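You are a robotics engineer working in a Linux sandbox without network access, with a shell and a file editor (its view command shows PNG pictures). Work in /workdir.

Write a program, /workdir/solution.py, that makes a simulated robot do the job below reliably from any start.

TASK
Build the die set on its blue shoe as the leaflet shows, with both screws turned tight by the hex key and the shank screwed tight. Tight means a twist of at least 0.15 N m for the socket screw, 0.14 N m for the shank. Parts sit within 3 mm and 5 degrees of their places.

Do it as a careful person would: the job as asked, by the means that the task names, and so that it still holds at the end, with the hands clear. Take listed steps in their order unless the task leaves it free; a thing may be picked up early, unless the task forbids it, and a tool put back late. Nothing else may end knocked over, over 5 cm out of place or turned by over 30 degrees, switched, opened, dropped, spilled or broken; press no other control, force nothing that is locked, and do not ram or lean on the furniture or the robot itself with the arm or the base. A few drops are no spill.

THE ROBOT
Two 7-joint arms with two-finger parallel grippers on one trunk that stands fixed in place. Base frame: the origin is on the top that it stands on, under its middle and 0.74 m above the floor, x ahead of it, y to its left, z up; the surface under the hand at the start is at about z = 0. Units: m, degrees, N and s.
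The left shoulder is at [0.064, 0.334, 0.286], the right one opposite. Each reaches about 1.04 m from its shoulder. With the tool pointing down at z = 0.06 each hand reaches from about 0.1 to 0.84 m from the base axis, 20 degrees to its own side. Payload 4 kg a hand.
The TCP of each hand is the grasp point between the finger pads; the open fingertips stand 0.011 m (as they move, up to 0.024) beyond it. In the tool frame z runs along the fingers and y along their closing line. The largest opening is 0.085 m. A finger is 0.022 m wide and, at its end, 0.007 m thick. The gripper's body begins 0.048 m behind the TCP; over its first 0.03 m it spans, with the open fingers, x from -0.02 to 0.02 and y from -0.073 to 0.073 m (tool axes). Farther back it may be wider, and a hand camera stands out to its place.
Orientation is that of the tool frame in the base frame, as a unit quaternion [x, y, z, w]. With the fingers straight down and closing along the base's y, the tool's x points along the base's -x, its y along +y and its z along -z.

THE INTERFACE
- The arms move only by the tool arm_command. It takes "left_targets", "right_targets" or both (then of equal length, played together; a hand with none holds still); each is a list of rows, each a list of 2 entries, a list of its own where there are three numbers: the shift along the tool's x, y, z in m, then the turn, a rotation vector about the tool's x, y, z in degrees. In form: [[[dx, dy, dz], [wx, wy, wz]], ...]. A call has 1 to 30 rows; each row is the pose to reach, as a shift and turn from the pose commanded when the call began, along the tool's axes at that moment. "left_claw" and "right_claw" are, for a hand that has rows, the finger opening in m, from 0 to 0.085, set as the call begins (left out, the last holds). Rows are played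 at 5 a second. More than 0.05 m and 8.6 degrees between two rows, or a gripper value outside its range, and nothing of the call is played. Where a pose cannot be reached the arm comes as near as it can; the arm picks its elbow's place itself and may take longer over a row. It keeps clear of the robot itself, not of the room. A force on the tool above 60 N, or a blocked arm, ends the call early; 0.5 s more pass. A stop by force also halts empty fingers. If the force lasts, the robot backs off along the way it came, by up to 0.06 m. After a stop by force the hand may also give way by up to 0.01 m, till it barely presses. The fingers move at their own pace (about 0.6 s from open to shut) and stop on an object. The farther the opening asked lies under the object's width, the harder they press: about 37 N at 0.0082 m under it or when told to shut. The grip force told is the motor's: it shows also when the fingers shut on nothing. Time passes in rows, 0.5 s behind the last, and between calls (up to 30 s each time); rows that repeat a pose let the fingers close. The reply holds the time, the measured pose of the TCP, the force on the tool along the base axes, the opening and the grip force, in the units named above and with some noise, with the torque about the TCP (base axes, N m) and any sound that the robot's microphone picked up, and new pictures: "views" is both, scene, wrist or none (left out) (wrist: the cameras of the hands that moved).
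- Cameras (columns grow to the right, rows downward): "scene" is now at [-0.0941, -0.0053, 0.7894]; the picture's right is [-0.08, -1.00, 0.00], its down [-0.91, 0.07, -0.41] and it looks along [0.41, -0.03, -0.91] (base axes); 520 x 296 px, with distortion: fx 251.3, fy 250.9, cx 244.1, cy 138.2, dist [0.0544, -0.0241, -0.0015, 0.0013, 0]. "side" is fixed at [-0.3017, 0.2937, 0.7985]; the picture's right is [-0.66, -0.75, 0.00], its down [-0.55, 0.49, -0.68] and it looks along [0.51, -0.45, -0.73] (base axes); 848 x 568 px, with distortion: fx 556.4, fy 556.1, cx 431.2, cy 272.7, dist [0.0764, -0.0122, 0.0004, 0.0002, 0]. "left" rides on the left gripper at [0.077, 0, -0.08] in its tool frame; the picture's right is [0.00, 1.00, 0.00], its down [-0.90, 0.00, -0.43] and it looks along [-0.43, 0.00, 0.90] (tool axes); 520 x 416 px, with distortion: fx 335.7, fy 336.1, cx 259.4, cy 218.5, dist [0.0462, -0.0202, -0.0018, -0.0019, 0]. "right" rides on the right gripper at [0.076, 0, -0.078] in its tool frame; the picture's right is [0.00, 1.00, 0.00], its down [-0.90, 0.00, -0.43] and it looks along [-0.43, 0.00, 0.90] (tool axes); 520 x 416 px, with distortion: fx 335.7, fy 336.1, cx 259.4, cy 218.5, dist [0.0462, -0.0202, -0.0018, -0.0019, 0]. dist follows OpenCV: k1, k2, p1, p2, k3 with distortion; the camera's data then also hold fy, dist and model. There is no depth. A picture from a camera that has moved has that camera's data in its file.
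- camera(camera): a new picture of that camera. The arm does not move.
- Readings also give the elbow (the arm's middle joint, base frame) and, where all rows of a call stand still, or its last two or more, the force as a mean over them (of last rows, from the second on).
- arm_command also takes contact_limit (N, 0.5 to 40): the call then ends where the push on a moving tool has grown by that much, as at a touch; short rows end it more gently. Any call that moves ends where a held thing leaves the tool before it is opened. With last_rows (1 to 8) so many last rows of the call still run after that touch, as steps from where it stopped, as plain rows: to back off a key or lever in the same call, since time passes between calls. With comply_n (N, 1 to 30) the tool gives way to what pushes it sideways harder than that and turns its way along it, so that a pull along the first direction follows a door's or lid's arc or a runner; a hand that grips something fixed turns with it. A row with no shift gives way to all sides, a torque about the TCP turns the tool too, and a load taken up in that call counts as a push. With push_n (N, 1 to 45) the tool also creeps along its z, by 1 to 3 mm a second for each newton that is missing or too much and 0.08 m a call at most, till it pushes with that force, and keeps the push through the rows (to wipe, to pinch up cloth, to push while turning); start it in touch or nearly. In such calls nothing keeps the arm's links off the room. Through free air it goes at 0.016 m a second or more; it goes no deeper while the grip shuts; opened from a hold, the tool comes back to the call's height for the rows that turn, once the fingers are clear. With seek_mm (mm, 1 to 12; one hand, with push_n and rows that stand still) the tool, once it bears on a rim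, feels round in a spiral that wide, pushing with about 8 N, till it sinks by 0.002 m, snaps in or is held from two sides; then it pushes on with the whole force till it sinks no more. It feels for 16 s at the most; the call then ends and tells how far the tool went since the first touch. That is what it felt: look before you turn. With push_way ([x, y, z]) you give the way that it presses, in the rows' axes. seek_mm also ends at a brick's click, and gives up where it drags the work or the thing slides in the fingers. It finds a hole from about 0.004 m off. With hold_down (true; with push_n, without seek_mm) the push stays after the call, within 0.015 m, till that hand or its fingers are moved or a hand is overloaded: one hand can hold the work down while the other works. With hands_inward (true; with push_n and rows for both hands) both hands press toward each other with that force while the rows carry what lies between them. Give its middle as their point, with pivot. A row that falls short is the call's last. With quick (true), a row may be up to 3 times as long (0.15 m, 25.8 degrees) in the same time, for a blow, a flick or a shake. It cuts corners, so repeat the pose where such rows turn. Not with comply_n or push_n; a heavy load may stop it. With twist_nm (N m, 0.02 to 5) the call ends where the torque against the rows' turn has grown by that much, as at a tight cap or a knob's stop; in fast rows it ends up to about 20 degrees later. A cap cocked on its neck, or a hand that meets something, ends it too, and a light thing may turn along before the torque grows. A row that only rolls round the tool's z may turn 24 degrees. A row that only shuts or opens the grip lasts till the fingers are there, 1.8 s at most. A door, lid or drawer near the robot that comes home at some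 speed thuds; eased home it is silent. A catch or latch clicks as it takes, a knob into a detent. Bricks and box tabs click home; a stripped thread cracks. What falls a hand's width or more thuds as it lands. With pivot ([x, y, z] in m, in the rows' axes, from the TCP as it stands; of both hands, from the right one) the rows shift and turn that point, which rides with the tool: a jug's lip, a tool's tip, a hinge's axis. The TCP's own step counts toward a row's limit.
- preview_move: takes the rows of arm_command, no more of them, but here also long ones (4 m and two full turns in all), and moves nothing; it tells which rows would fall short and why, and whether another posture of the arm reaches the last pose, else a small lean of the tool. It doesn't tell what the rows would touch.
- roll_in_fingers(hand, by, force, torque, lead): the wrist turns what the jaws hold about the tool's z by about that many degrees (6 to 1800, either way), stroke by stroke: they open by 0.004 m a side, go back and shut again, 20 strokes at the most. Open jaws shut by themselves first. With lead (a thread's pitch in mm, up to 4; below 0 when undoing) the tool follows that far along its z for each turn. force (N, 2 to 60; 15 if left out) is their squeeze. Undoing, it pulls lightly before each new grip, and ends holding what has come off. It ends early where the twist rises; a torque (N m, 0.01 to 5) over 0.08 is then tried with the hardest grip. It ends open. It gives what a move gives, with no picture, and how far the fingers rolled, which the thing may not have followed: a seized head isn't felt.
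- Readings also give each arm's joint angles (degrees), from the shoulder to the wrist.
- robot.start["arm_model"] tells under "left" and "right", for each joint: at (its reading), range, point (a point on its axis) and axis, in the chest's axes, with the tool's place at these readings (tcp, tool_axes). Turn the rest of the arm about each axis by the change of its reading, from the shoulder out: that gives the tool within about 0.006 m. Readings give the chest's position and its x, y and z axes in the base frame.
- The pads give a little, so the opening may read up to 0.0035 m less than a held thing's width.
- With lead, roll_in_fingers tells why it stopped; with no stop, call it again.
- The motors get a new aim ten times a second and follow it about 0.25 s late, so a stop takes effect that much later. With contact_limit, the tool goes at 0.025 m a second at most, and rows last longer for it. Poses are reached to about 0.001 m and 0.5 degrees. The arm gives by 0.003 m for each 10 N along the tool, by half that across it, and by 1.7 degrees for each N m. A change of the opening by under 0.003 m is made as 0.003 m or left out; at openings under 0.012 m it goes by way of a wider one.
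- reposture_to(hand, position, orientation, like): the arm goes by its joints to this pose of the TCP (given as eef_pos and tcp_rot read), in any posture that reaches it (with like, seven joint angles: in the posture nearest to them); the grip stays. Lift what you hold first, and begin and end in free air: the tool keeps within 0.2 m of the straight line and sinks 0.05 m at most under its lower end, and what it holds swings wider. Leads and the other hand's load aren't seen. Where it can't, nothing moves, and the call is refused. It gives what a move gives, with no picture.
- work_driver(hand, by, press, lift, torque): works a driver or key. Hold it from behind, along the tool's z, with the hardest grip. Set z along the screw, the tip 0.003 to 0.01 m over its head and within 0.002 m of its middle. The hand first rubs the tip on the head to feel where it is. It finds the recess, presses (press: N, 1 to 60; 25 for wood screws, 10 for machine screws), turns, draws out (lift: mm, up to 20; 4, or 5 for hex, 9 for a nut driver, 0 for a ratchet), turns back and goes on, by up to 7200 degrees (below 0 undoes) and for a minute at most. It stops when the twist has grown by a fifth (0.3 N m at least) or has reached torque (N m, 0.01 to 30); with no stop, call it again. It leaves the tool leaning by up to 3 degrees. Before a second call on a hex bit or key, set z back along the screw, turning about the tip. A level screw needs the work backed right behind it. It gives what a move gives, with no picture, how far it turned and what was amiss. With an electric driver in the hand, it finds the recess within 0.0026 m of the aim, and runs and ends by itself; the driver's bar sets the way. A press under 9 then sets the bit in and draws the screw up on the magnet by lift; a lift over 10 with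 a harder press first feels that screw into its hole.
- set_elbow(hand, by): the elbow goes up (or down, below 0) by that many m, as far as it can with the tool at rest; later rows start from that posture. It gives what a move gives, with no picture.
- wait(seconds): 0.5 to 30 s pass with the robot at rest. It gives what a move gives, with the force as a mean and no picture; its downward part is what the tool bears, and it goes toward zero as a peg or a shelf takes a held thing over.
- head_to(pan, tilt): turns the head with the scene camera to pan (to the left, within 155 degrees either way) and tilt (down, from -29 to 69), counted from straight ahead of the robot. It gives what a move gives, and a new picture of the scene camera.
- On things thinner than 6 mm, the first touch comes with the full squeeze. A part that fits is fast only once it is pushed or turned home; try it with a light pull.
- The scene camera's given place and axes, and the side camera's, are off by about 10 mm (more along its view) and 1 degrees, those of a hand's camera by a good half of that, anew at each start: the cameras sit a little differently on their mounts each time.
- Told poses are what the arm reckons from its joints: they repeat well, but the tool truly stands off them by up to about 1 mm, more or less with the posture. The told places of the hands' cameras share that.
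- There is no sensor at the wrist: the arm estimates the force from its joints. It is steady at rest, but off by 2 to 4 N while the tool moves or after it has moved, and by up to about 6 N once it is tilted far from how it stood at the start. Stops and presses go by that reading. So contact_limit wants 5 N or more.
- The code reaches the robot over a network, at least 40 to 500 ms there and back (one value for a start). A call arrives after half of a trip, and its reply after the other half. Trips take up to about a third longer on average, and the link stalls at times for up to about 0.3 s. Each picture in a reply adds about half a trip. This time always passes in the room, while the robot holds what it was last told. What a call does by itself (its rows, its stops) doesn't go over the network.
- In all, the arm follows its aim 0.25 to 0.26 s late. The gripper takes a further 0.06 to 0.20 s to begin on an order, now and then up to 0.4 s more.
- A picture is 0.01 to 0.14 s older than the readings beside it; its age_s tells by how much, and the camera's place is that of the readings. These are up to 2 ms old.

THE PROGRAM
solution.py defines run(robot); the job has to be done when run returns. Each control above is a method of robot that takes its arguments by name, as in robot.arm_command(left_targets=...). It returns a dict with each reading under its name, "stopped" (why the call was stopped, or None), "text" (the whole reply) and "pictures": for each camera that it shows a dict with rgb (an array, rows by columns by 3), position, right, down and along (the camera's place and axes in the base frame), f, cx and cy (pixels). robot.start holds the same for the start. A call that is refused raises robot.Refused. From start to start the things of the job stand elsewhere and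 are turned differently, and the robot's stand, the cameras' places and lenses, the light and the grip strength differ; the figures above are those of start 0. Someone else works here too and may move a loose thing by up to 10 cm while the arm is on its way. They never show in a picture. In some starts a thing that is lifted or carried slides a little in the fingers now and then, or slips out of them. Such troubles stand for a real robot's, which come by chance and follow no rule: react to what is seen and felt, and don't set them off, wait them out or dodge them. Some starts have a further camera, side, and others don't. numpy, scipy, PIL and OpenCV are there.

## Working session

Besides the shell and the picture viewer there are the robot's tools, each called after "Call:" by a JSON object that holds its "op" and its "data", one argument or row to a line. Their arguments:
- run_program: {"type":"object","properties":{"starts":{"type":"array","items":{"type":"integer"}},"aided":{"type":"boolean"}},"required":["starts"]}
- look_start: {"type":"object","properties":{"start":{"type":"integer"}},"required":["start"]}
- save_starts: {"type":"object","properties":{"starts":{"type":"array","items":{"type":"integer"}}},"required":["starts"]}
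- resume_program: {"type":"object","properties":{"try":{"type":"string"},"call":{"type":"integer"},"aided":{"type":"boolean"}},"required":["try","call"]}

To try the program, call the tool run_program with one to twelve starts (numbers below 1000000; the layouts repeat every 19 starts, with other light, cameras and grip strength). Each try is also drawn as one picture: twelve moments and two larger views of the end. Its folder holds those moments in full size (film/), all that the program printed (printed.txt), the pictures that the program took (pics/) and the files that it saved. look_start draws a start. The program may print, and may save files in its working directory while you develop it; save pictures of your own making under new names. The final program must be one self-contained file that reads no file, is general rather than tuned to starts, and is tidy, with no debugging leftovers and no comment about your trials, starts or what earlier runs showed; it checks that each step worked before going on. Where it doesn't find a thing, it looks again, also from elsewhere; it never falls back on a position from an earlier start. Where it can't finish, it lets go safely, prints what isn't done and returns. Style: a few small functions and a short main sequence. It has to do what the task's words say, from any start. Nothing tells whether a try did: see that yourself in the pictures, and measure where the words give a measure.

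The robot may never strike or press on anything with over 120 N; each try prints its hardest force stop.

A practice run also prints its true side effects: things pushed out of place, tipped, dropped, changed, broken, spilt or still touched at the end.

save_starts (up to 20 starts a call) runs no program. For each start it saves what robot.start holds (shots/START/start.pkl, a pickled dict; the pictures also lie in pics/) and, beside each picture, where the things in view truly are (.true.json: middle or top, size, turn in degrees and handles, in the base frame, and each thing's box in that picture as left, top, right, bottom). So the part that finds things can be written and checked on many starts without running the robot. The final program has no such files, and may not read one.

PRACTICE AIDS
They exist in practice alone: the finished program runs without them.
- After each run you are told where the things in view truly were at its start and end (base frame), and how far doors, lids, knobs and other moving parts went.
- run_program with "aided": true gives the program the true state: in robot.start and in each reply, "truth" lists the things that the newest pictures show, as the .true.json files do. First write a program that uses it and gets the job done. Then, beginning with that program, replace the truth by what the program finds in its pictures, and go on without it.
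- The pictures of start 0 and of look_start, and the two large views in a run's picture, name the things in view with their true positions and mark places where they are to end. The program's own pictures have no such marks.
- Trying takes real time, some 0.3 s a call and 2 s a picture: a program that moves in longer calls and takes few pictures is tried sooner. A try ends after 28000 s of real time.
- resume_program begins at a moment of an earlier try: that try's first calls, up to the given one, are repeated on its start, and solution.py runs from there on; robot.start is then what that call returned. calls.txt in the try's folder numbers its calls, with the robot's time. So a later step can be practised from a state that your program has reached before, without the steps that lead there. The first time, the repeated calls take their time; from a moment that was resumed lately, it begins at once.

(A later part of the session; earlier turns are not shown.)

Call:
{"op": "run_program", "data": {
  "starts": [31,32,33,34,35,36,37,38,39,40,42,43],
  "aided": true
}}

```text
start 31: the program ran to its end; ended at 991 s after 1334 calls; force stops 0; side effects: none; picture: runs/017_start31/film.png
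truly, at the start (base frame, m): thin pillar middle [0.295, -0.259, 0.056], turned -90.0 degrees; thick pillar middle [0.295, -0.299, 0.056], turned -90.0 degrees; die block middle [0.181, -0.082, 0.008], turned -152.0 degrees; die bush middle [0.218, 0.228, 0.008], turned -39.0 degrees; stripper plate middle [0.303, 0.267, 0.006], turned 148.0 degrees; die spring middle [0.396, 0.02, 0.025], turned 12.0 degrees; die spring middle [0.418, -0.071, 0.025], turned -106.0 degrees; top plate middle [0.269, 0.121, 0.01], turned 6.0 degrees; punch middle [0.435, 0.103, 0.028], turned -140.0 degrees; socket screw middle [0.319, -0.204, 0.005], turned -129.0 degrees; socket screw middle [0.233, -0.228, 0.005], turned 97.0 degrees; shank middle [0.437, -0.141, 0.016], turned -48.0 degrees; hex key middle [0.41, -0.371, 0.063], turned -90.0 degrees; leaflet middle [0.654, -0.121, 0.133], turned -92.0 degrees; die shoe middle [0.325, -0.1, 0.021], turned -90.0 degrees; tool oil spray can middle [0.691, 0.348, 0.1], turned -93.0 degrees
truly, at the end (base frame, m): thin pillar middle [0.295, -0.259, 0.056], turned -90.0 degrees; thick pillar middle [0.295, -0.299, 0.056], turned -90.0 degrees; die block middle [0.325, -0.1, 0.028], turned -90.0 degrees; die bush middle [0.218, 0.228, 0.008], turned -39.0 degrees; stripper plate middle [0.303, 0.267, 0.006], turned 148.0 degrees; die spring middle [0.396, 0.02, 0.025], turned 12.0 degrees; die spring middle [0.418, -0.071, 0.025], turned -106.0 degrees; top plate middle [0.269, 0.121, 0.01], turned 6.0 degrees; punch middle [0.435, 0.103, 0.028], turned -140.0 degrees; socket screw middle [0.319, -0.204, 0.005], turned -129.0 degrees; socket screw middle [0.233, -0.228, 0.005], turned 97.0 degrees; shank middle [0.437, -0.141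, 0.016], turned -48.0 degrees; hex key middle [0.41, -0.371, 0.063], turned -90.0 degrees
Stopped because the bush cannot be reached. Not done: bush, pressing the bush, stripper plate, first screw, second screw, tightening the screws, thin pillar, thick pillar, first spring, second spring, top plate, punch, shank, screwing the shank tight.

start 32: the program ran to its end; ended at 1442 s after 789 calls; force stops 0; side effects: pt key is still touched; picture: runs/017_start32/film.png
truly, at the start (base frame, m): thin pillar middle [0.295, -0.109, 0.056], turned -90.0 degrees; thick pillar middle [0.295, -0.149, 0.056], turned -90.0 degrees; die block middle [0.287, 0.275, 0.008], turned -70.0 degrees; die bush middle [0.444, 0.094, 0.008], turned -110.0 degrees; stripper plate middle [0.428, 0.172, 0.006], turned -113.0 degrees; die spring middle [0.108, 0.192, 0.025], turned -129.0 degrees; die spring middle [0.438, 0.386, 0.025], turned -80.0 degrees; top plate middle [0.524, 0.401, 0.01], turned -93.0 degrees; punch middle [0.506, -0.081, 0.028], turned -137.0 degrees; socket screw middle [0.354, -0.101, 0.005], turned -37.0 degrees; socket screw middle [0.19, -0.117, 0.005], turned 165.0 degrees; shank middle [0.469, -0.017, 0.016], turned -103.0 degrees; hex key middle [0.41, -0.221, 0.063], turned -90.0 degrees; tool oil spray can middle [0.691, 0.498, 0.1], turned -93.0 degrees; leaflet middle [0.646, 0.036, 0.133], turned -91.0 degrees; die shoe middle [0.325, 0.05, 0.021], turned -90.0 degrees
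truly, at the end (base frame, m): thin pillar middle [0.295, -0.109, 0.056], turned -90.0 degrees; thick pillar middle [0.295, -0.149, 0.056], turned -90.0 degrees; die block middle [0.325, 0.059, 0.028], turned -91.0 degrees; die bush middle [0.325, 0.059, 0.028], turned -169.0 degrees; stripper plate middle [0.325, 0.059, 0.042], turned -91.0 degrees; die spring middle [0.108, 0.192, 0.025], turned -129.0 degrees; die spring middle [0.438, 0.386, 0.025], turned -80.0 degrees; top plate middle [0.524, 0.401, 0.01], turned -93.0 degrees; punch middle [0.506, -0.081, 0.028], turned -137.0 degrees; socket screw middle [0.311, 0.08, 0.04], turned 21.0 degrees; socket screw middle [0.338, 0.038, 0.033], turned -146.0 degrees; shank middle [0.469, -0.017, 0.016], turned -103.0 degrees; hex key middle [0.41, -0.217, 0.099], turned -91.0 degrees; carton middle [0.691, -0.315, 0.025], turned -89.0 degrees; die shoe middle [0.325, 0.059, 0.021], turned -91.0 degrees; leaflet middle [0.646, 0.036, 0.133], turned -91.0 degrees
Stopped because the hex key does not go into its stand. Not done: tightening the screws, thin pillar, thick pillar, first spring, second spring, top plate, punch, shank, screwing the shank tight.
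The hand could not be withdrawn: the hex key does not go into its stand.

start 33: the program ran to its end; ended at 2093 s after 1017 calls; force stops 0; side effects: pt key is still touched; picture: runs/017_start33/film.png
truly, at the start (base frame, m): thin pillar middle [0.245, -0.209, 0.056], turned -90.0 degrees; thick pillar middle [0.245, -0.249, 0.056], turned -90.0 degrees; die block middle [0.143, -0.147, 0.008], turned 53.0 degrees; die bush middle [0.18, -0.079, 0.008], turned -118.0 degrees; stripper plate middle [0.39, 0.22, 0.006], turned -19.0 degrees; die spring middle [0.317, 0.064, 0.025], turned 165.0 degrees; die spring middle [0.387, 0.044, 0.025], turned -42.0 degrees; top plate middle [0.203, 0.094, 0.01], turned 176.0 degrees; punch middle [0.369, -0.052, 0.028], turned -79.0 degrees; socket screw middle [0.167, -0.408, 0.005], turned 172.0 degrees; socket screw middle [0.305, -0.214, 0.005], turned 11.0 degrees; shank middle [0.393, -0.152, 0.016], turned -165.0 degrees; paste tin middle [0.641, -0.522, 0.023], turned -93.0 degrees; carton middle [0.641, -0.415, 0.025], turned -89.0 degrees; hex key middle [0.36, -0.321, 0.063], turned -90.0 degrees; leaflet middle [0.595, -0.063, 0.133], turned -91.0 degrees
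truly, at the end (base frame, m): thin pillar middle [0.245, -0.209, 0.056], turned -90.0 degrees; thick pillar middle [0.245, -0.249, 0.056], turned -90.0 degrees; die block middle [0.275, -0.05, 0.028], turned 90.0 degrees; die bush middle [0.275, -0.05, 0.028], turned -120.0 degrees; stripper plate middle [0.275, -0.05, 0.042], turned -90.0 degrees; die spring middle [0.317, 0.064, 0.025], turned 165.0 degrees; die spring middle [0.387, 0.044, 0.025], turned -42.0 degrees; top plate middle [0.203, 0.094, 0.01], turned 176.0 degrees; punch middle [0.369, -0.052, 0.028], turned -79.0 degrees; socket screw middle [0.289, -0.071, 0.04], turned 4.0 degrees; socket screw middle [0.261, -0.029, 0.04], turned 35.0 degrees; shank middle [0.393, -0.152, 0.016], turned -165.0 degrees; hex key middle [0.36, -0.317, 0.099], turned -91.0 degrees; die shoe middle [0.275, -0.05, 0.021], turned -90.0 degrees; carton middle [0.641, -0.415, 0.025], turned -89.0 degrees; leaflet middle [0.596, -0.063, 0.133], turned -91.0 degrees
Stopped because the hex key does not go into its stand. Not done: tightening the screws, thin pillar, thick pillar, first spring, second spring, top plate, punch, shank, screwing the shank tight.
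The hand could not be withdrawn: the hex key does not go into its stand.

start 34: the program ran to its end; ended at 536 s after 430 calls; force stops 0; side effects: none; picture: runs/017_start34/film.png
truly, at the start (base frame, m): thin pillar middle [0.295, -0.259, 0.056], turned -90.0 degrees; thick pillar middle [0.295, -0.299, 0.056], turned -90.0 degrees; die block middle [0.195, 0.013, 0.008], turned 139.0 degrees; die bush middle [0.278, 0.246, 0.008], turned 167.0 degrees; stripper plate middle [0.122, 0.202, 0.006], turned -106.0 degrees; die spring middle [0.377, 0.019, 0.025], turned 163.0 degrees; die spring middle [0.301, 0.153, 0.025], turned -171.0 degrees; top plate middle [0.406, 0.24, 0.01], turned 95.0 degrees; punch middle [0.406, -0.207, 0.028], turned -58.0 degrees; socket screw middle [0.176, -0.242, 0.005], turned 103.0 degrees; socket screw middle [0.16, -0.324, 0.005], turned -92.0 degrees; shank middle [0.432, -0.102, 0.016], turned -134.0 degrees; hex key middle [0.41, -0.371, 0.063], turned -90.0 degrees; leaflet middle [0.653, -0.02, 0.133], turned -87.0 degrees; die shoe middle [0.325, -0.1, 0.021], turned -90.0 degrees; tool oil spray can middle [0.691, 0.348, 0.1], turned -93.0 degrees
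truly, at the end (base frame, m): thin pillar middle [0.295, -0.259, 0.056], turned -90.0 degrees; thick pillar middle [0.295, -0.299, 0.056], turned -90.0 degrees; die block middle [0.325, -0.1, 0.028], turned 90.0 degrees; die bush middle [0.482, 0.171, 0.01], turned -161.0 degrees; stripper plate middle [0.122, 0.202, 0.006], turned -106.0 degrees; die spring middle [0.377, 0.019, 0.025], turned 163.0 degrees; die spring middle [0.301, 0.153, 0.025], turned -171.0 degrees; top plate middle [0.406, 0.24, 0.01], turned 95.0 degrees; punch middle [0.406, -0.207, 0.028], turned -58.0 degrees; socket screw middle [0.176, -0.242, 0.005], turned 103.0 degrees; socket screw middle [0.16, -0.324, 0.005], turned -92.0 degrees; shank middle [0.432, -0.102, 0.016], turned -134.0 degrees; hex key middle [0.41, -0.371, 0.063], turned -90.0 degrees
Stopped because the fingers missed the bush. Not done: bush, pressing the bush, stripper plate, first screw, second screw, tightening the screws, thin pillar, thick pillar, first spring, second spring, top plate, punch, shank, screwing the shank tight.

start 35: the program ran to its end; ended at 1383 s after 846 calls; force stops 0; side effects: pt key is still touched; picture: runs/017_start35/film.png
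truly, at the start (base frame, m): thin pillar middle [0.295, -0.159, 0.056], turned -90.0 degrees; thick pillar middle [0.295, -0.199, 0.056], turned -90.0 degrees; die block middle [0.165, 0.238, 0.008], turned -77.0 degrees; die bush middle [0.179, -0.047, 0.008], turned 130.0 degrees; stripper plate middle [0.461, 0.353, 0.006], turned 160.0 degrees; die spring middle [0.343, -0.118, 0.025], turned 118.0 degrees; die spring middle [0.17, 0.32, 0.025], turned -37.0 degrees; top plate middle [0.378, 0.197, 0.01], turned -167.0 degrees; punch middle [0.188, -0.288, 0.028], turned 113.0 degrees; socket screw middle [0.237, -0.159, 0.005], turned 86.0 degrees; socket screw middle [0.338, -0.251, 0.005], turned -39.0 degrees; shank middle [0.474, 0.084, 0.016], turned -11.0 degrees; hex key middle [0.41, -0.271, 0.063], turned -90.0 degrees; leaflet middle [0.627, -0.043, 0.133], turned -91.0 degrees; die shoe middle [0.325, 0.0, 0.021], turned -90.0 degrees; carton middle [0.691, -0.365, 0.025], turned -89.0 degrees
truly, at the end (base frame, m): thin pillar middle [0.295, -0.159, 0.056], turned -90.0 degrees; thick pillar middle [0.295, -0.199, 0.056], turned -90.0 degrees; die block middle [0.325, 0.0, 0.028], turned -90.0 degrees; die bush middle [0.325, 0.0, 0.028], turned 131.0 degrees; stripper plate middle [0.325, 0.0, 0.042], turned 90.0 degrees; die spring middle [0.343, -0.118, 0.025], turned 118.0 degrees; die spring middle [0.17, 0.32, 0.025], turned -37.0 degrees; top plate middle [0.378, 0.197, 0.01], turned -167.0 degrees; punch middle [0.188, -0.288, 0.028], turned 113.0 degrees; socket screw middle [0.339, -0.021, 0.037], turned 148.0 degrees; socket screw middle [0.311, 0.021, 0.04], turned -113.0 degrees; shank middle [0.474, 0.084, 0.016], turned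 -11.0 degrees; hex key middle [0.41, -0.269, 0.065], turned -90.0 degrees; die shoe middle [0.325, 0.0, 0.021], turned -90.0 degrees; leaflet middle [0.627, -0.043, 0.133], turned -91.0 degrees; carton middle [0.691, -0.365, 0.025], turned -89.0 degrees
Stopped because the hex key does not go into its stand. Not done: tightening the screws, thin pillar, thick pillar, first spring, second spring, top plate, punch, shank, screwing the shank tight.
The hand could not be withdrawn: the left arm did not get there (stopped in row 4 (left hand): the arm was blocked; the commanded pose is now the measured one).

start 36: the program ran to its end; ended at 1352 s after 706 calls; force stops 0; side effects: pt key is still touched; picture: runs/017_start36/film.png
truly, at the start (base frame, m): thin pillar middle [0.245, -0.109, 0.056], turned -90.0 degrees; thick pillar middle [0.245, -0.149, 0.056], turned -90.0 degrees; die block middle [0.109, 0.088, 0.008], turned 86.0 degrees; die bush middle [0.46, 0.245, 0.008], turned 36.0 degrees; stripper plate middle [0.186, 0.181, 0.006], turned -156.0 degrees; die spring middle [0.297, -0.098, 0.025], turned 139.0 degrees; die spring middle [0.193, 0.281, 0.025], turned -174.0 degrees; top plate middle [0.323, 0.452, 0.01], turned 149.0 degrees; punch middle [0.431, 0.004, 0.028], turned 56.0 degrees; socket screw middle [0.263, -0.271, 0.005], turned 19.0 degrees; socket screw middle [0.088, -0.219, 0.005], turned -174.0 degrees; shank middle [0.441, -0.061, 0.016], turned -35.0 degrees; hex key middle [0.36, -0.221, 0.063], turned -90.0 degrees; leaflet middle [0.611, 0.026, 0.133], turned -94.0 degrees; tool oil spray can middle [0.641, 0.498, 0.1], turned -93.0 degrees; die shoe middle [0.275, 0.05, 0.021], turned -90.0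 degrees
truly, at the end (base frame, m): thin pillar middle [0.245, -0.109, 0.056], turned -90.0 degrees; thick pillar middle [0.245, -0.149, 0.056], turned -90.0 degrees; die block middle [0.275, 0.05, 0.028], turned 88.0 degrees; die bush middle [0.275, 0.05, 0.028], turned -31.0 degrees; stripper plate middle [0.275, 0.05, 0.042], turned -92.0 degrees; die spring middle [0.297, -0.098, 0.025], turned 139.0 degrees; die spring middle [0.193, 0.281, 0.025], turned -174.0 degrees; top plate middle [0.323, 0.452, 0.01], turned 149.0 degrees; punch middle [0.431, 0.004, 0.028], turned 56.0 degrees; socket screw middle [0.288, 0.029, 0.033], turned -141.0 degrees; shank middle [0.441, -0.061, 0.016], turned -35.0 degrees; hex key middle [0.355, -0.219, 0.1], turned -91.0 degrees; die shoe middle [0.275, 0.05, 0.021], turned -92.0 degrees; carton middle [0.641, -0.315, 0.025], turned -89.0 degrees; leaflet middle [0.611, 0.026, 0.133], turned -94.0 degrees; paste tin middle [0.641, -0.422, 0.023], turned -93.0 degrees
Stopped because the hex key does not go into its stand. Not done: tightening the screws, thin pillar, thick pillar, first spring, second spring, top plate, punch, shank, screwing the shank tight.
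The hand could not be withdrawn: the hex key does not go into its stand.

start 37: the program ran to its end; ended at 1252 s after 723 calls; force stops 0; side effects: none; picture: runs/017_start37/film.png
truly, at the start (base frame, m): thin pillar middle [0.245, -0.109, 0.056], turned -90.0 degrees; thick pillar middle [0.245, -0.149, 0.056], turned -90.0 degrees; die block middle [0.384, -0.069, 0.008], turned 54.0 degrees; die bush middle [0.446, 0.249, 0.008], turned -116.0 degrees; stripper plate middle [0.318, 0.199, 0.006], turned -114.0 degrees; die spring middle [0.115, 0.187, 0.025], turned -35.0 degrees; die spring middle [0.383, 0.107, 0.025], turned 54.0 degrees; top plate middle [0.329, 0.407, 0.01], turned -100.0 degrees; punch middle [0.287, -0.109, 0.028], turned 132.0 degrees; socket screw middle [0.434, -0.227, 0.005], turned -17.0 degrees; socket screw middle [0.163, -0.225, 0.005], turned 94.0 degrees; shank middle [0.406, 0.008, 0.016], turned -15.0 degrees; hex key middle [0.36, -0.221, 0.063], turned -90.0 degrees; carton middle [0.641, -0.315, 0.025], turned -89.0 degrees; leaflet middle [0.604, 0.033, 0.133], turned -87.0 degrees; die shoe middle [0.275, 0.05, 0.021], turned -90.0 degrees
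truly, at the end (base frame, m): thin pillar middle [0.275, 0.106, 0.053], turned -70.0 degrees; thick pillar middle [0.275, -0.006, 0.053], turned -68.0 degrees; die block middle [0.275, 0.05, 0.028], turned 90.0 degrees; die bush middle [0.275, 0.05, 0.028], turned -175.0 degrees; stripper plate middle [0.275, 0.05, 0.042], turned -90.0 degrees; die spring middle [0.275, 0.106, 0.045], turned -34.0 degrees; die spring middle [0.274, -0.006, 0.045], turned 13.0 degrees; top plate middle [0.275, 0.051, 0.08], turned -89.0 degrees; punch middle [0.275, 0.051, 0.072], turned 136.0 degrees; socket screw middle [0.261, 0.071, 0.033], turned -19.0 degrees; socket screw middle [0.289, 0.029, 0.033], turned -141.0 degrees; shank middle [0.275, 0.051, 0.109], turned 102.0 degrees

start 38: the program ran to its end; ended at 782 s after 674 calls; force stops 0; side effects: none; picture: runs/017_start38/film.png
truly, at the start (base frame, m): thin pillar middle [0.245, -0.309, 0.056], turned -90.0 degrees; thick pillar middle [0.245, -0.349, 0.056], turned -90.0 degrees; die block middle [0.079, -0.192, 0.008], turned 99.0 degrees; die bush middle [0.136, 0.149, 0.008], turned 154.0 degrees; stripper plate middle [0.072, 0.224, 0.006], turned -122.0 degrees; die spring middle [0.478, 0.131, 0.025], turned -79.0 degrees; die spring middle [0.364, -0.039, 0.025], turned -108.0 degrees; top plate middle [0.24, 0.028, 0.01], turned -167.0 degrees; punch middle [0.171, -0.19, 0.028], turned -22.0 degrees; socket screw middle [0.198, -0.371, 0.005], turned -64.0 degrees; socket screw middle [0.302, -0.476, 0.005], turned 0.0 degrees; shank middle [0.403, -0.236, 0.016], turned 128.0 degrees; hex key middle [0.36, -0.421, 0.063], turned -90.0 degrees; leaflet middle [0.591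, -0.153, 0.133], turned -86.0 degrees; carton middle [0.641, -0.515, 0.025], turned -89.0 degrees; paste tin middle [0.641, -0.622, 0.023], turned -93.0 degrees
truly, at the end (base frame, m): 
Stopped because the screw was not found. Not done: second screw, tightening the screws, thin pillar, thick pillar, first spring, second spring, top plate, punch, shank, screwing the shank tight.

start 39: the program ran to its end; ended at 788 s after 584 calls; force stops 0; side effects: none; picture: runs/017_start39/film.png
truly, at the start (base frame, m): thin pillar middle [0.096, -0.038, 0.056], turned -135.0 degrees; thick pillar middle [0.068, -0.066, 0.056], turned -135.0 degrees; die block middle [0.422, 0.13, 0.008], turned 126.0 degrees; die bush middle [0.365, 0.068, 0.008], turned -43.0 degrees; stripper plate middle [0.287, 0.374, 0.006], turned -54.0 degrees; die spring middle [0.485, 0.23, 0.025], turned -168.0 degrees; die spring middle [0.161, 0.257, 0.025], turned 140.0 degrees; top plate middle [0.359, 0.215, 0.01], turned -136.0 degrees; punch middle [0.326, 0.032, 0.028], turned -5.0 degrees; socket screw middle [0.083, -0.118, 0.005], turned 155.0 degrees; socket screw middle [-0.033, -0.125, 0.005], turned 131.0 degrees; shank middle [0.21, -0.169, 0.016], turned -1.0 degrees; leaflet middle [0.411, -0.228, 0.133], turned -139.0 degrees; die shoe middle [0.23, 0.053, 0.021], turned -135.0 degrees; hex key middle [0.098, -0.199, 0.063], turned -135.0 degrees; tool oil spray can middle [0.805, 0.112, 0.1], turned -138.0 degrees
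truly, at the end (base frame, m): thin pillar middle [0.096, -0.038, 0.056], turned -135.0 degrees; thick pillar middle [0.068, -0.066, 0.056], turned -135.0 degrees; die block middle [0.23, 0.053, 0.028], turned 45.0 degrees; die bush middle [0.23, 0.053, 0.028], turned -82.0 degrees; stripper plate middle [0.23, 0.053, 0.042], turned 45.0 degrees; die spring middle [0.485, 0.23, 0.025], turned -168.0 degrees; die spring middle [0.161, 0.257, 0.025], turned 140.0 degrees; top plate middle [0.359, 0.215, 0.01], turned -136.0 degrees; punch middle [0.326, 0.032, 0.028], turned -5.0 degrees; socket screw middle [0.225, 0.028, 0.04], turned 40.0 degrees; socket screw middle [0.235, 0.078, 0.04], turned 67.0 degrees; shank middle [0.211, -0.18, 0.016], turned -63.0 degrees; leaflet middle [0.411, -0.227, 0.133], turned -139.0 degrees; hex key middle [0.426, 0.034, 0.006], turned 33.0 degrees; carton middle [0.231, -0.464, 0.025], turned -134.0 degrees; die shoe middle [0.23, 0.053, 0.021], turned -135.0 degrees
Stopped because the right arm did not get there (out of reach). Not done: tightening the screws, thin pillar, thick pillar, first spring, second spring, top plate, punch, shank, screwing the shank tight.

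start 40: the program ran to its end; ended at 1527 s after 785 calls; force stops 0; side effects: pt key is still touched; picture: runs/017_start40/film.png
truly, at the start (base frame, m): thin pillar middle [0.295, -0.159, 0.056], turned -90.0 degrees; thick pillar middle [0.295, -0.199, 0.056], turned -90.0 degrees; die block middle [0.453, 0.023, 0.008], turned -36.0 degrees; die bush middle [0.2, -0.097, 0.008], turned 77.0 degrees; stripper plate middle [0.121, -0.027, 0.006], turned -52.0 degrees; die spring middle [0.289, 0.14, 0.025], turned -159.0 degrees; die spring middle [0.45, 0.113, 0.025], turned 84.0 degrees; top plate middle [0.24, 0.284, 0.01], turned -83.0 degrees; punch middle [0.212, -0.054, 0.028], turned 124.0 degrees; socket screw middle [0.195, -0.228, 0.005], turned 174.0 degrees; socket screw middle [0.222, -0.174, 0.005], turned -8.0 degrees; shank middle [0.443, -0.092, 0.016], turned -24.0 degrees; hex key middle [0.41, -0.271, 0.063], turned -90.0 degrees; carton middle [0.691, -0.365, 0.025], turned -89.0 degrees; leaflet middle [0.654, -0.024, 0.133], turned -92.0 degrees; paste tin middle [0.691, -0.472, 0.023], turned -93.0 degrees
truly, at the end (base frame, m): thin pillar middle [0.295, -0.159, 0.056], turned -90.0 degrees; thick pillar middle [0.295, -0.199, 0.056], turned -90.0 degrees; die block middle [0.323, 0.0, 0.028], turned -133.0 degrees; die bush middle [0.323, 0.0, 0.028], turned 34.0 degrees; stripper plate middle [0.323, 0.0, 0.042], turned 47.0 degrees; die spring middle [0.289, 0.14, 0.025], turned -159.0 degrees; die spring middle [0.45, 0.113, 0.025], turned 84.0 degrees; top plate middle [0.24, 0.284, 0.01], turned -83.0 degrees; punch middle [0.212, -0.054, 0.028], turned 124.0 degrees; socket screw middle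 [0.327, 0.025, 0.033], turned -10.0 degrees; socket screw middle [0.319, -0.025, 0.033], turned -40.0 degrees; shank middle [0.443, -0.092, 0.016], turned -24.0 degrees; hex key middle [0.406, -0.263, 0.121], turned -91.0 degrees; die shoe middle [0.323, 0.0, 0.021], turned -133.0 degrees; carton middle [0.691, -0.365, 0.025], turned -89.0 degrees; leaflet middle [0.654, -0.024, 0.133], turned -92.0 degrees
Stopped because the hex key does not go into its stand. Not done: tightening the screws, thin pillar, thick pillar, first spring, second spring, top plate, punch, shank, screwing the shank tight.
The hand could not be withdrawn: the hex key does not go into its stand.

start 42: the program ran to its end; ended at 2295 s after 1009 calls; force stops 0; side effects: none; picture: runs/017_start42/film.png
truly, at the start (base frame, m): thin pillar middle [0.295, -0.159, 0.056], turned -90.0 degrees; thick pillar middle [0.295, -0.199, 0.056], turned -90.0 degrees; die block middle [0.235, 0.316, 0.008], turned -128.0 degrees; die bush middle [0.206, -0.013, 0.008], turned -71.0 degrees; stripper plate middle [0.351, 0.245, 0.006], turned -168.0 degrees; die spring middle [0.057, 0.076, 0.025], turned -131.0 degrees; die spring middle [0.266, 0.234, 0.025], turned -163.0 degrees; top plate middle [0.457, 0.262, 0.01], turned -100.0 degrees; punch middle [0.25, -0.147, 0.007], turned -68.0 degrees; socket screw middle [0.351, -0.248, 0.005], turned 6.0 degrees; socket screw middle [0.263, -0.245, 0.005], turned -16.0 degrees; shank middle [0.429, -0.061, 0.016], turned 173.0 degrees; hex key middle [0.41, -0.271, 0.063], turned -90.0 degrees; carton middle [0.691, -0.365, 0.025], turned -89.0 degrees; leaflet middle [0.633, 0.027, 0.133], turned -89.0 degrees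; die shoe middle [0.325, 0.0, 0.021], turned -90.0 degrees
truly, at the end (base frame, m): thin pillar middle [0.295, -0.159, 0.056], turned -90.0 degrees; thick pillar middle [0.295, -0.199, 0.056], turned -90.0 degrees; die block middle [0.326, 0.0, 0.028], turned -94.0 degrees; die bush middle [0.327, 0.0, 0.028], turned -77.0 degrees; stripper plate middle [0.326, 0.0, 0.042], turned -94.0 degrees; die spring middle [0.057, 0.076, 0.025], turned -131.0 degrees; die spring middle [0.266, 0.234, 0.025], turned -163.0 degrees; top plate middle [0.457, 0.262, 0.01], turned -100.0 degrees; punch middle [0.25, -0.147, 0.007], turned -68.0 degrees; socket screw middle [0.339, -0.022, 0.033], turned 95.0 degrees; socket screw middle [0.245, -0.094, 0.005], turned -14.0 degrees; shank middle [0.429, -0.061, 0.016], turned 173.0 degrees
Stopped because a screw does not come tight. Not done: tightening the screws, thin pillar, thick pillar, first spring, second spring, top plate, punch, shank, screwing the shank tight.

start 43: the program ran to its end; ended at 1531 s after 730 calls; force stops 0; side effects: none; picture: runs/017_start43/film.png
truly, at the start (base frame, m): thin pillar middle [0.295, -0.159, 0.056], turned -90.0 degrees; thick pillar middle [0.295, -0.199, 0.056], turned -90.0 degrees; die block middle [0.306, 0.382, 0.008], turned 59.0 degrees; die bush middle [0.261, 0.191, 0.008], turned 71.0 degrees; stripper plate middle [0.099, 0.019, 0.006], turned -164.0 degrees; die spring middle [0.282, 0.309, 0.025], turned 98.0 degrees; die spring middle [0.287, 0.132, 0.025], turned -15.0 degrees; top plate middle [0.514, 0.306, 0.01], turned 129.0 degrees; punch middle [0.356, -0.178, 0.028], turned 43.0 degrees; socket screw middle [0.432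, -0.366, 0.005], turned 54.0 degrees; socket screw middle [0.335, -0.232, 0.005], turned -57.0 degrees; shank middle [0.422, -0.021, 0.016], turned -19.0 degrees; hex key middle [0.41, -0.271, 0.063], turned -90.0 degrees; die shoe middle [0.325, 0.0, 0.021], turned -90.0 degrees; leaflet middle [0.654, -0.034, 0.133], turned -87.0 degrees; tool oil spray can middle [0.691, 0.448, 0.1], turned -93.0 degrees
truly, at the end (base frame, m): thin pillar middle [0.33, 0.057, 0.053], turned -75.0 degrees; thick pillar middle [0.32, -0.054, 0.053], turned -77.0 degrees; die block middle [0.325, 0.001, 0.028], turned 85.0 degrees; die bush middle [0.326, 0.001, 0.028], turned 44.0 degrees; stripper plate middle [0.325, 0.001, 0.042], turned 85.0 degrees; die spring middle [0.33, 0.057, 0.045], turned 74.0 degrees; die spring middle [0.32, -0.055, 0.045], turned -19.0 degrees; top plate middle [0.325, 0.002, 0.08], turned -96.0 degrees; punch middle [0.325, 0.002, 0.072], turned 59.0 degrees; socket screw middle [0.338, -0.021, 0.033], turned 69.0 degrees; socket screw middle [0.313, 0.023, 0.033], turned -64.0 degrees; shank middle [0.325, 0.002, 0.109], turned 46.0 degrees
```

```bash
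cd /workdir; for s in 31 32 33 34 35 36 37 38 39 40 42 43; do echo "--- $s"; grep -E "TROUBLE|CORRECTED|NOT SHOWN|REFUSED|left the tool|thud|missing \['" runs/017_start$s/log.txt | cut -c1-200 | head -14; done
```

```text
--- 31
[88 121s] stock: missing ['stripper plate'] 22 views 31s shoe [325.  -99.4]; hex key [ 410.2 -370.6]; spring [417.4 -70.7]; spring [396.  21.]; top plate [269.  121.4]; die block [180.6 -82. ]; thick 
[139 208s] stock: missing ['stripper plate'] 36 views 10s shoe [325.  -99.4]; hex key [ 409.6 -370.6]; spring [417.4 -70.7]; spring [396.  21.]; top plate [269.  121.7]; die block [180.6 -82. ]; thick
[335 249s] TROUBLE the bush cannot be reached
[394 386s] stock: missing ['stripper plate'] 16 views 6s shoe [325.  -99.7]; hex key [ 410.  -370.8]; spring [417.4 -71. ]; spring [396.2  20.8]; top plate [269.  121.7]; thick pillar [ 295.4 -298.9];
[445 450s] stock: missing ['stripper plate'] 30 views 8s shoe [325.  -99.7]; hex key [ 409.9 -370.8]; spring [417.6 -70.7]; spring [396.2  20.8]; top plate [269.  121.9]; thick pillar [ 295.2 -298.6];
[620 450s] TROUBLE the bush cannot be reached
[857 608s] TROUBLE the bush cannot be reached
[1094 760s] TROUBLE the bush cannot be reached
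[1330 909s] TROUBLE the bush cannot be reached
[1330 909s] TROUBLE the bush cannot be reached
--- 32
[107 150s]   grip err [-0.2  0.3  5.6] tilt 1 yaw 0.0 CORRECTED [-0.1  0.   5.8] [-0.  -0.4  0. ] -> err [-0.2  0.2 -0.2] tilt 1 yaw 0.0
[123 167s] TROUBLE the fingers missed the bush
[222 275s]   arm_comm l  z=65.2 F=[ 0.8 -0.1  0.2] w=0.0 load [-121.6  103.6   45.1] tilt 0.3 stopped in row 4 (left hand): the held thing left the tool; the commanded pose is now the measured one
[222 275s] TROUBLE the left arm did not get there (stopped in row 4 (left hand): the held thing left the tool; the commanded pose is now the measured one)
[399 526s]   grip err [ -1.   -9.4 -10.1] tilt 11 yaw 0.5 CORRECTED [ -0.2  -0.1 -12.6] [ 1.4 12.  -0.1] -> err [-0.5 -4.1  2.9] tilt 11 yaw 0.4
[487 737s]   grip err [-0.8 -2.1  2.1] tilt 3 yaw -0.8 CORRECTED [-1.3  0.3 -7. ] [ -1.5 -11.3  -0.1] -> err [-1.  -4.8  9.2] tilt 3 yaw -0.8
[505 782s]   grip err [ 1.9 -7.7  6.3] tilt 10 yaw 1.2 CORRECTED [-0.   0.  -0.9] [ 2.4  0.4 -0. ] -> err [ 1.6 -7.6  7.2] tilt 10 yaw 1.2
[609 1040s] TROUBLE a screw does not come tight
[645 1124s] TROUBLE the hex key does not go into its stand
[652 1130s]   grip err [ 1.3 -5.1 10.4] tilt 5 yaw 0.2 CORRECTED [-0.  -0.1  3.4] [-2.  -3.  -0.1] -> err [ 1.  -4.7  6.9] tilt 5 yaw 0.2
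[683 1206s] TROUBLE the hex key does not go into its stand
[721 1287s] TROUBLE the hex key does not go into its stand
[755 1364s] TROUBLE the hex key does not go into its stand
[755 1364s] TROUBLE the hex key does not go into its stand
--- 33
[155 234s]   grip err [-0.5 -0.9  6.2] tilt 1 yaw 0.2 CORRECTED [-0.  -0.   6.2] [-0.   0.6  0. ] -> err [-0.5 -0.9  0. ] tilt 1 yaw 0.2
[175 261s]   arm_comm l  z=168.5 F=[ 0.2 -1.2 -3.2] w=0.0 load [293.3 -38.7 138.9] tilt 75.6 heard: thud | stopped in row 9 (left hand): the held thing left the tool; the commanded pose is now the mea
[175 261s] TROUBLE the left arm did not get there (stopped in row 9 (left hand): the held thing left the tool; the commanded pose is now the measured one)
[417 720s]   grip err [ 0.5  1.5 -5.6] tilt 2 yaw -0.1 CORRECTED [  0.3  -0.  -11.1] [ 1.8 -3.7  0. ] -> err [1.8 0.4 5.6] tilt 2 yaw -0.1
[565 1096s] TROUBLE a screw does not come tight
[572 1106s]   grip err [-0.4 -1.4  1.1] tilt 4 yaw 0.2 CORRECTED [ 0.1  0.1 -3.1] [-0.3  0.7  0. ] -> err [-0.4 -1.2  4.2] tilt 4 yaw 0.2
[601 1160s] TROUBLE the hex key does not go into its stand
[638 1218s] TROUBLE the hex key does not go into its stand
[762 1412s]   grip err [ 0.5 -4.4 -2.7] tilt 6 yaw 0.3 CORRECTED [ 0.1 -0.1 -6.9] [ 1.4 -2.9  0. ] -> err [ 1.7 -5.3  4.2] tilt 6 yaw 0.3
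[836 1615s]   grip err [ 6.3 -3.4  1.9] tilt 9 yaw 0.0 CORRECTED [ 0.1  0.1 -3.4] [-0.1  1.3  0. ] -> err [ 5.9 -3.4  5.3] tilt 9 yaw 0.0
[868 1706s]   grip err [ 4.4 -1.3 -0. ] tilt 6 yaw 0.4 CORRECTED [ 0.3  0.2 -7.8] [-0.2 -2.6 -0.1] -> err [ 5.1 -1.4  7.8] tilt 6 yaw 0.4
[944 1921s] TROUBLE a screw does not come tight
[982 2010s] TROUBLE the hex key does not go into its stand
[982 2010s] TROUBLE the hex key does not go into its stand
--- 34
[149 191s]   arm_comm l  z=103.1 F=[-1.6 -0.4  0. ] w=0.0 load [-190.5   30.3   69.1] tilt 4.9 stopped in row 7 (left hand): the held thing left the tool; the commanded pose is now the measured one
[149 191s] TROUBLE the left arm did not get there (stopped in row 7 (left hand): the held thing left the tool; the commanded pose is now the measured one)
[220 273s] TROUBLE the fingers missed the bush
[288 360s]   NOT SHOWN take bush edge 0.09 tint 0.58 moved [ 0.  -3.8] -0.0 err [ 102.8 -354.9    0. ] tilt 90
[288 360s] TROUBLE the bush is not where it was
[358 448s] TROUBLE the fingers met something on their way to the bush
[426 528s] TROUBLE the fingers missed the bush
[426 528s] TROUBLE the fingers missed the bush
--- 35
[147 212s]   grip err [-0.4 -0.2  2.6] tilt 0 yaw 0.2 CORRECTED [0.  0.  2.4] [-0.   0.4 -0. ] -> err [-0.4 -0.2  0.2] tilt 0 yaw 0.2
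[201 298s] TROUBLE the fingers missed the screw
[277 388s]   arm_comm l  z=160.9 F=[ 1.7 -1.2  0.2] w=0.0 load [ 113.9 -113.5  139.3] tilt 85.6 heard: thud | stopped in row 18 (left hand): the held thing left the tool; the commanded pose is now the
[277 388s] TROUBLE the left arm did not get there (stopped in row 18 (left hand): the held thing left the tool; the commanded pose is now the measured one)
[352 479s] TROUBLE the fingers missed the screw
[539 806s]   grip err [ 2.6 -1.1 -5.3] tilt 3 yaw -0.2 CORRECTED [ 0.   0.1 -9.3] [ 0.7 -2.6 -0. ] -> err [ 2.  -2.1  4. ] tilt 3 yaw -0.2
[565 872s]   grip err [ 0.8 -2.  -0.3] tilt 3 yaw -0.2 CORRECTED [ 0.3  0.1 -5.5] [ 0.2 -1.  -0. ] -> err [ 0.7 -2.3  5.2] tilt 3 yaw -0.2
[696 1191s] TROUBLE a screw does not come tight
[716 1216s] TROUBLE the left arm did not get there (stopped in row 4 (left hand): the arm was blocked; the commanded pose is now the measured one)
[723 1222s]   grip err [-0.6  0.2  4.8] tilt 4 yaw 0.0 CORRECTED [-0.  -0.   0.2] [-0.2  2.4  0. ] -> err [-0.7 -0.3  4.5] tilt 4 yaw 0.0
[753 1262s] TROUBLE the hex key does not go into its stand
[789 1306s] TROUBLE the hex key does not go into its stand
[825 1350s] TROUBLE the hex key does not go into its stand
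[825 1350s] TROUBLE the hex key does not go into its stand
--- 36
[102 154s]   grip err [-0.4  0.6  5.3] tilt 0 yaw 0.2 CORRECTED [0. 0. 5.] [ 0.   0.6 -0. ] -> err [-0.4  0.7  0.3] tilt 0 yaw 0.2
[183 266s]   arm_comm l  z=72.8 F=[ 2.1  0.  -0.5] w=0.0 load [ 272.  -210.3   48.8] tilt 86.0 stopped in row 5 (left hand): the held thing left the tool; the commanded pose is now the measured one
[183 266s] TROUBLE the left arm did not get there (stopped in row 5 (left hand): the held thing left the tool; the commanded pose is now the measured one)
[399 665s]   grip err [-0.   0.3 -2.3] tilt 0 yaw -0.4 CORRECTED [ 0.1  0.  -7.1] [ 0.2 -3.1 -0. ] -> err [1.4 0.3 4.8] tilt 0 yaw -0.4
[408 687s]   grip err [ 1.   0.4 -2.6] tilt 3 yaw -0.3 CORRECTED [ 0.5 -0.  -8.8] [-0.  -0.4  0. ] -> err [1.1 0.4 6.3] tilt 3 yaw -0.3
[530 989s] TROUBLE a screw does not come tight
[567 1050s] TROUBLE the hex key does not go into its stand
[574 1056s]   grip err [1.3 0.1 2.4] tilt 3 yaw 0.0 CORRECTED [ 0.1  0.  -2. ] [0.4 0.  0. ] -> err [1.2 0.1 4.4] tilt 3 yaw 0.0
[589 1074s]   grip err [2.2 0.5 3.2] tilt 3 yaw 0.1 CORRECTED [ 0.1  0.  -1. ] [ 0.2 -0.   0. ] -> err [2.2 0.5 4.1] tilt 3 yaw 0.1
[604 1116s] TROUBLE the hex key does not go into its stand
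[611 1122s]   grip err [ 1.6 -1.   3.1] tilt 4 yaw 0.1 CORRECTED [ 0.1  0.  -2. ] [0.2 0.  0. ] -> err [ 1.6 -1.   5.1] tilt 4 yaw 0.1
[638 1195s] TROUBLE the hex key does not go into its stand
[672 1273s] TROUBLE the hex key does not go into its stand
[672 1273s] TROUBLE the hex key does not go into its stand
--- 37
[526 925s]   NOT SHOWN take spring edge 0.04 tint 0.00 moved [0.7 1.5] 0.0 err [-45.1  49.6   0. ] tilt 0
[526 925s] TROUBLE the spring is not where it was
--- 38
[201 291s]   arm_comm l  z=78.0 F=[ 0.2  0.3 -1.8] w=0.0 load [-305.9   14.9   53.5] tilt 86.5 heard: thud | stopped in row 21 (left hand): the held thing left the tool; the commanded pose is now the 
[201 291s] TROUBLE the left arm did not get there (stopped in row 21 (left hand): the held thing left the tool; the commanded pose is now the measured one)
[265 350s] stock: missing ['screw'] 18 views 6s shoe [ 274.2 -150.6]; hex key [ 359.6 -421.4]; spring [363.4 -39.7]; spring [477.7 130.5]; top plate [240.   27.6]; thick pillar [ 245.2 -349.5]; thin p
[320 406s] stock: missing ['screw'] 34 views 8s shoe [ 274.2 -150.6]; hex key [ 359.6 -421.4]; spring [363.6 -39.4]; spring [477.7 130.5]; top plate [239.5  27.8]; thick pillar [ 245.  -349.2]; thin p
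[320 406s] TROUBLE the screw was not found
[382 469s] stock: missing ['screw'] 18 views 6s shoe [ 274.5 -150. ]; hex key [ 359.6 -421.4]; spring [363.6 -39.4]; spring [477.7 130.5]; top plate [240.   27.8]; thick pillar [ 244.7 -349.5]; thin p
[434 523s] stock: missing ['screw'] 34 views 8s shoe [ 274.3 -150.2]; hex key [ 359.3 -421.7]; spring [363.6 -39.4]; spring [477.7 130.5]; top plate [239.8  28. ]; thick pillar [ 244.7 -349.5]; thin p
[434 523s] TROUBLE the screw was not found
[497 588s] stock: missing ['screw'] 18 views 6s shoe [ 274.3 -149.7]; hex key [ 359.5 -421.4]; spring [363.6 -39.2]; spring [477.7 130.5]; top plate [240.  28.]; thick pillar [ 244.7 -349.5]; thin pil
[551 644s] stock: missing ['screw'] 34 views 8s shoe [ 274.3 -150.2]; hex key [ 359.3 -421.7]; spring [363.6 -39.2]; spring [477.7 130.5]; top plate [239.6  27.8]; thick pillar [ 244.7 -349.2]; thin p
[551 644s] TROUBLE the screw was not found
[613 708s] stock: missing ['screw'] 18 views 6s shoe [ 274.4 -150.2]; hex key [ 359.5 -421.7]; spring [363.6 -39.4]; spring [477.9 130.7]; top plate [240.1  27.8]; thick pillar [ 244.9 -349.1]; thin p
[669 765s] stock: missing ['screw'] 34 views 8s shoe [ 274.2 -150.2]; hex key [ 359.7 -421.7]; spring [363.6 -39.4]; spring [477.9 130.5]; top plate [239.9  27.6]; thick pillar [ 244.9 -349.1]; thin p
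[669 765s] TROUBLE the screw was not found
--- 39
[276 477s]   NOT SHOWN take hex key edge 0.05 tint 0.00 moved [-2.4 -6.5] 5.0 err [ 8.  46.7 51.9] tilt 87 yaw -58.0
[276 477s] TROUBLE the hex key is not where it was
[326 526s] stock: missing ['hex key'] 14 views 5s shoe [229.6  53.6]; spring [161.2 257.1]; spring [484.  229.9]; top plate [359.3 215.9]; thick pillar [ 67.6 -66.2]; thin pillar [ 96.  -37.8]; shank 
[330 538s] TROUBLE the right arm did not get there (out of reach)
[380 580s] stock: missing ['hex key'] 14 views 5s shoe [229.8  53.6]; spring [161.1 256.8]; spring [484.2 229.9]; top plate [359.  215.9]; thick pillar [ 68.2 -66.5]; thin pillar [ 96.6 -38.3]; shank 
[413 621s] TROUBLE the right arm did not get there (out of reach)
[463 663s] stock: missing ['hex key'] 14 views 5s shoe [229.6  53.9]; spring [161.1 256.8]; spring [484.2 230.1]; top plate [359.  216.1]; thick pillar [ 67.3 -66.1]; thin pillar [ 96.2 -37.7]; shank 
[496 702s] TROUBLE the right arm did not get there (out of reach)
[545 743s] stock: missing ['hex key'] 14 views 5s shoe [229.6  53.9]; spring [161.1 257.3]; spring [484.2 230.1]; top plate [359.3 215.9]; thick pillar [ 67.9 -66.1]; thin pillar [ 96.2 -37.7]; shank 
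[579 784s] TROUBLE the right arm did not get there (out of reach)
[579 784s] TROUBLE the right arm did not get there (out of reach)
--- 40
[268 480s]   grip err [ 0.6 -0.5 -1.7] tilt 1 yaw -0.4 CORRECTED [ 0.1  0.  -7.1] [ 0.  -4.6 -0. ] -> err [ 0.  -2.5  5.6] tilt 1 yaw -0.4
[381 776s]   NOT SHOWN line_up shoe edge 0.09 tint 0.60 moved [-2.5 -2.1] -3.3 err [-4.6 -0.8 -0. ] tilt 0 yaw 12.8
[395 806s]   grip err [-2.5  1.8 -1.3] tilt 4 yaw -0.5 CORRECTED [ 0.2 -0.  -3.1] [-0.4  0.7 -0. ] -> err [-2.4  2.   1.8] tilt 4 yaw -0.5
[395 806s]   NOT SHOWN line_up shoe edge 0.07 tint 0.68 moved [-0.2  2.3] -6.3 err [ 0.9 -0.7 -0. ] tilt 0 yaw 11.7
[409 836s]   NOT SHOWN line_up shoe edge 0.08 tint 0.60 moved [-0.2 -1.4] -3.6 err [-3.  0. -0.] tilt 0 yaw 14.8
[423 865s]   NOT SHOWN line_up shoe edge 0.08 tint 0.58 moved [-0.8 -1.6] -2.0 err [-3.2  0.4 -0. ] tilt 0 yaw 16.4
[426 868s]   NOT SHOWN line_up shoe edge 0.10 tint 0.50 moved [0.2 0. ] 0.0 err [-1.6 -0.7 -0. ] tilt 0 yaw 18.4
[429 872s]   NOT SHOWN line_up shoe edge 0.09 tint 0.66 moved [-0.3  1.1] 1.3 err [-0.5 -0.2 -0. ] tilt 0 yaw 19.7
[429 872s] TROUBLE the shoe is not where it was
[641 1316s]   grip err [  2.9  -4.4 -16.5] tilt 7 yaw -0.4 CORRECTED [-0.1 -0.  -4. ] [-6.2 -9.   0.1] -> err [  5.8  -8.8 -12.1] tilt 7 yaw -1.0
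[652 1334s] TROUBLE the hex key does not go into its stand
[685 1381s] TROUBLE the hex key does not go into its stand
[718 1429s] TROUBLE the hex key does not go into its stand
[751 1478s] TROUBLE the hex key does not go into its stand
--- 42
[210 350s]   grip err [ 0.4  0.9 -7.1] tilt 1 CORRECTED [-1.4  0.   0.9] [-0.  -5.1  0. ] -> err [ 1.6  2.3 -9.5] tilt 1
[213 357s]   arm_comm l contact=30 z=74.6 F=[ 1.9 -0.6  1.6] w=0.0 load [-22.  -14.4  22.1] tilt 0.1 stopped in row 6 (left hand): the held thing left the tool; the commanded pose is now the measured 
[319 614s]   grip err [ 0.4 -0.6 -3.4] tilt 0 yaw 0.2 CORRECTED [ 0.1  0.1 -7.1] [ 0.4 -2.6 -0. ] -> err [-0.1 -1.7  3.8] tilt 0 yaw 0.2
[542 1235s]   grip err [-0.2  0.7 -1.1] tilt 2 yaw -0.3 CORRECTED [ 0.3  0.1 -7. ] [ 0.  -1.4 -0. ] -> err [-0.5  0.1  6. ] tilt 2 yaw -0.3
[572 1323s] TROUBLE a screw does not come tight
[612 1387s] TROUBLE the hex key does not go into its stand
[649 1448s] TROUBLE the hex key does not go into its stand
[686 1507s] TROUBLE the hex key does not go into its stand
[766 1610s]   NOT SHOWN take_stock punch edge 0.18 tint 0.00 moved [5.1 4.7] 0.0 err [-231.1  648.3   21. ] tilt 86
[994 2268s] TROUBLE a screw does not come tight
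[994 2268s] TROUBLE a screw does not come tight
--- 43
[204 351s]   grip err [-2.  -2.8  3.6] tilt 74 CORRECTED [0.1 0.1 0.7] [ 0.  12.7 -2.2] -> err [-0.7 -0.7 -1.2] tilt 74
[415 883s]   grip err [ 0.3  1.9 -1.5] tilt 3 yaw -0.2 CORRECTED [ 0.  0. -5.] [ 0.6 -2.6  0. ] -> err [1.4 1.5 3.5] tilt 3 yaw -0.1
[626 1269s] TROUBLE the left arm has no clear way
```

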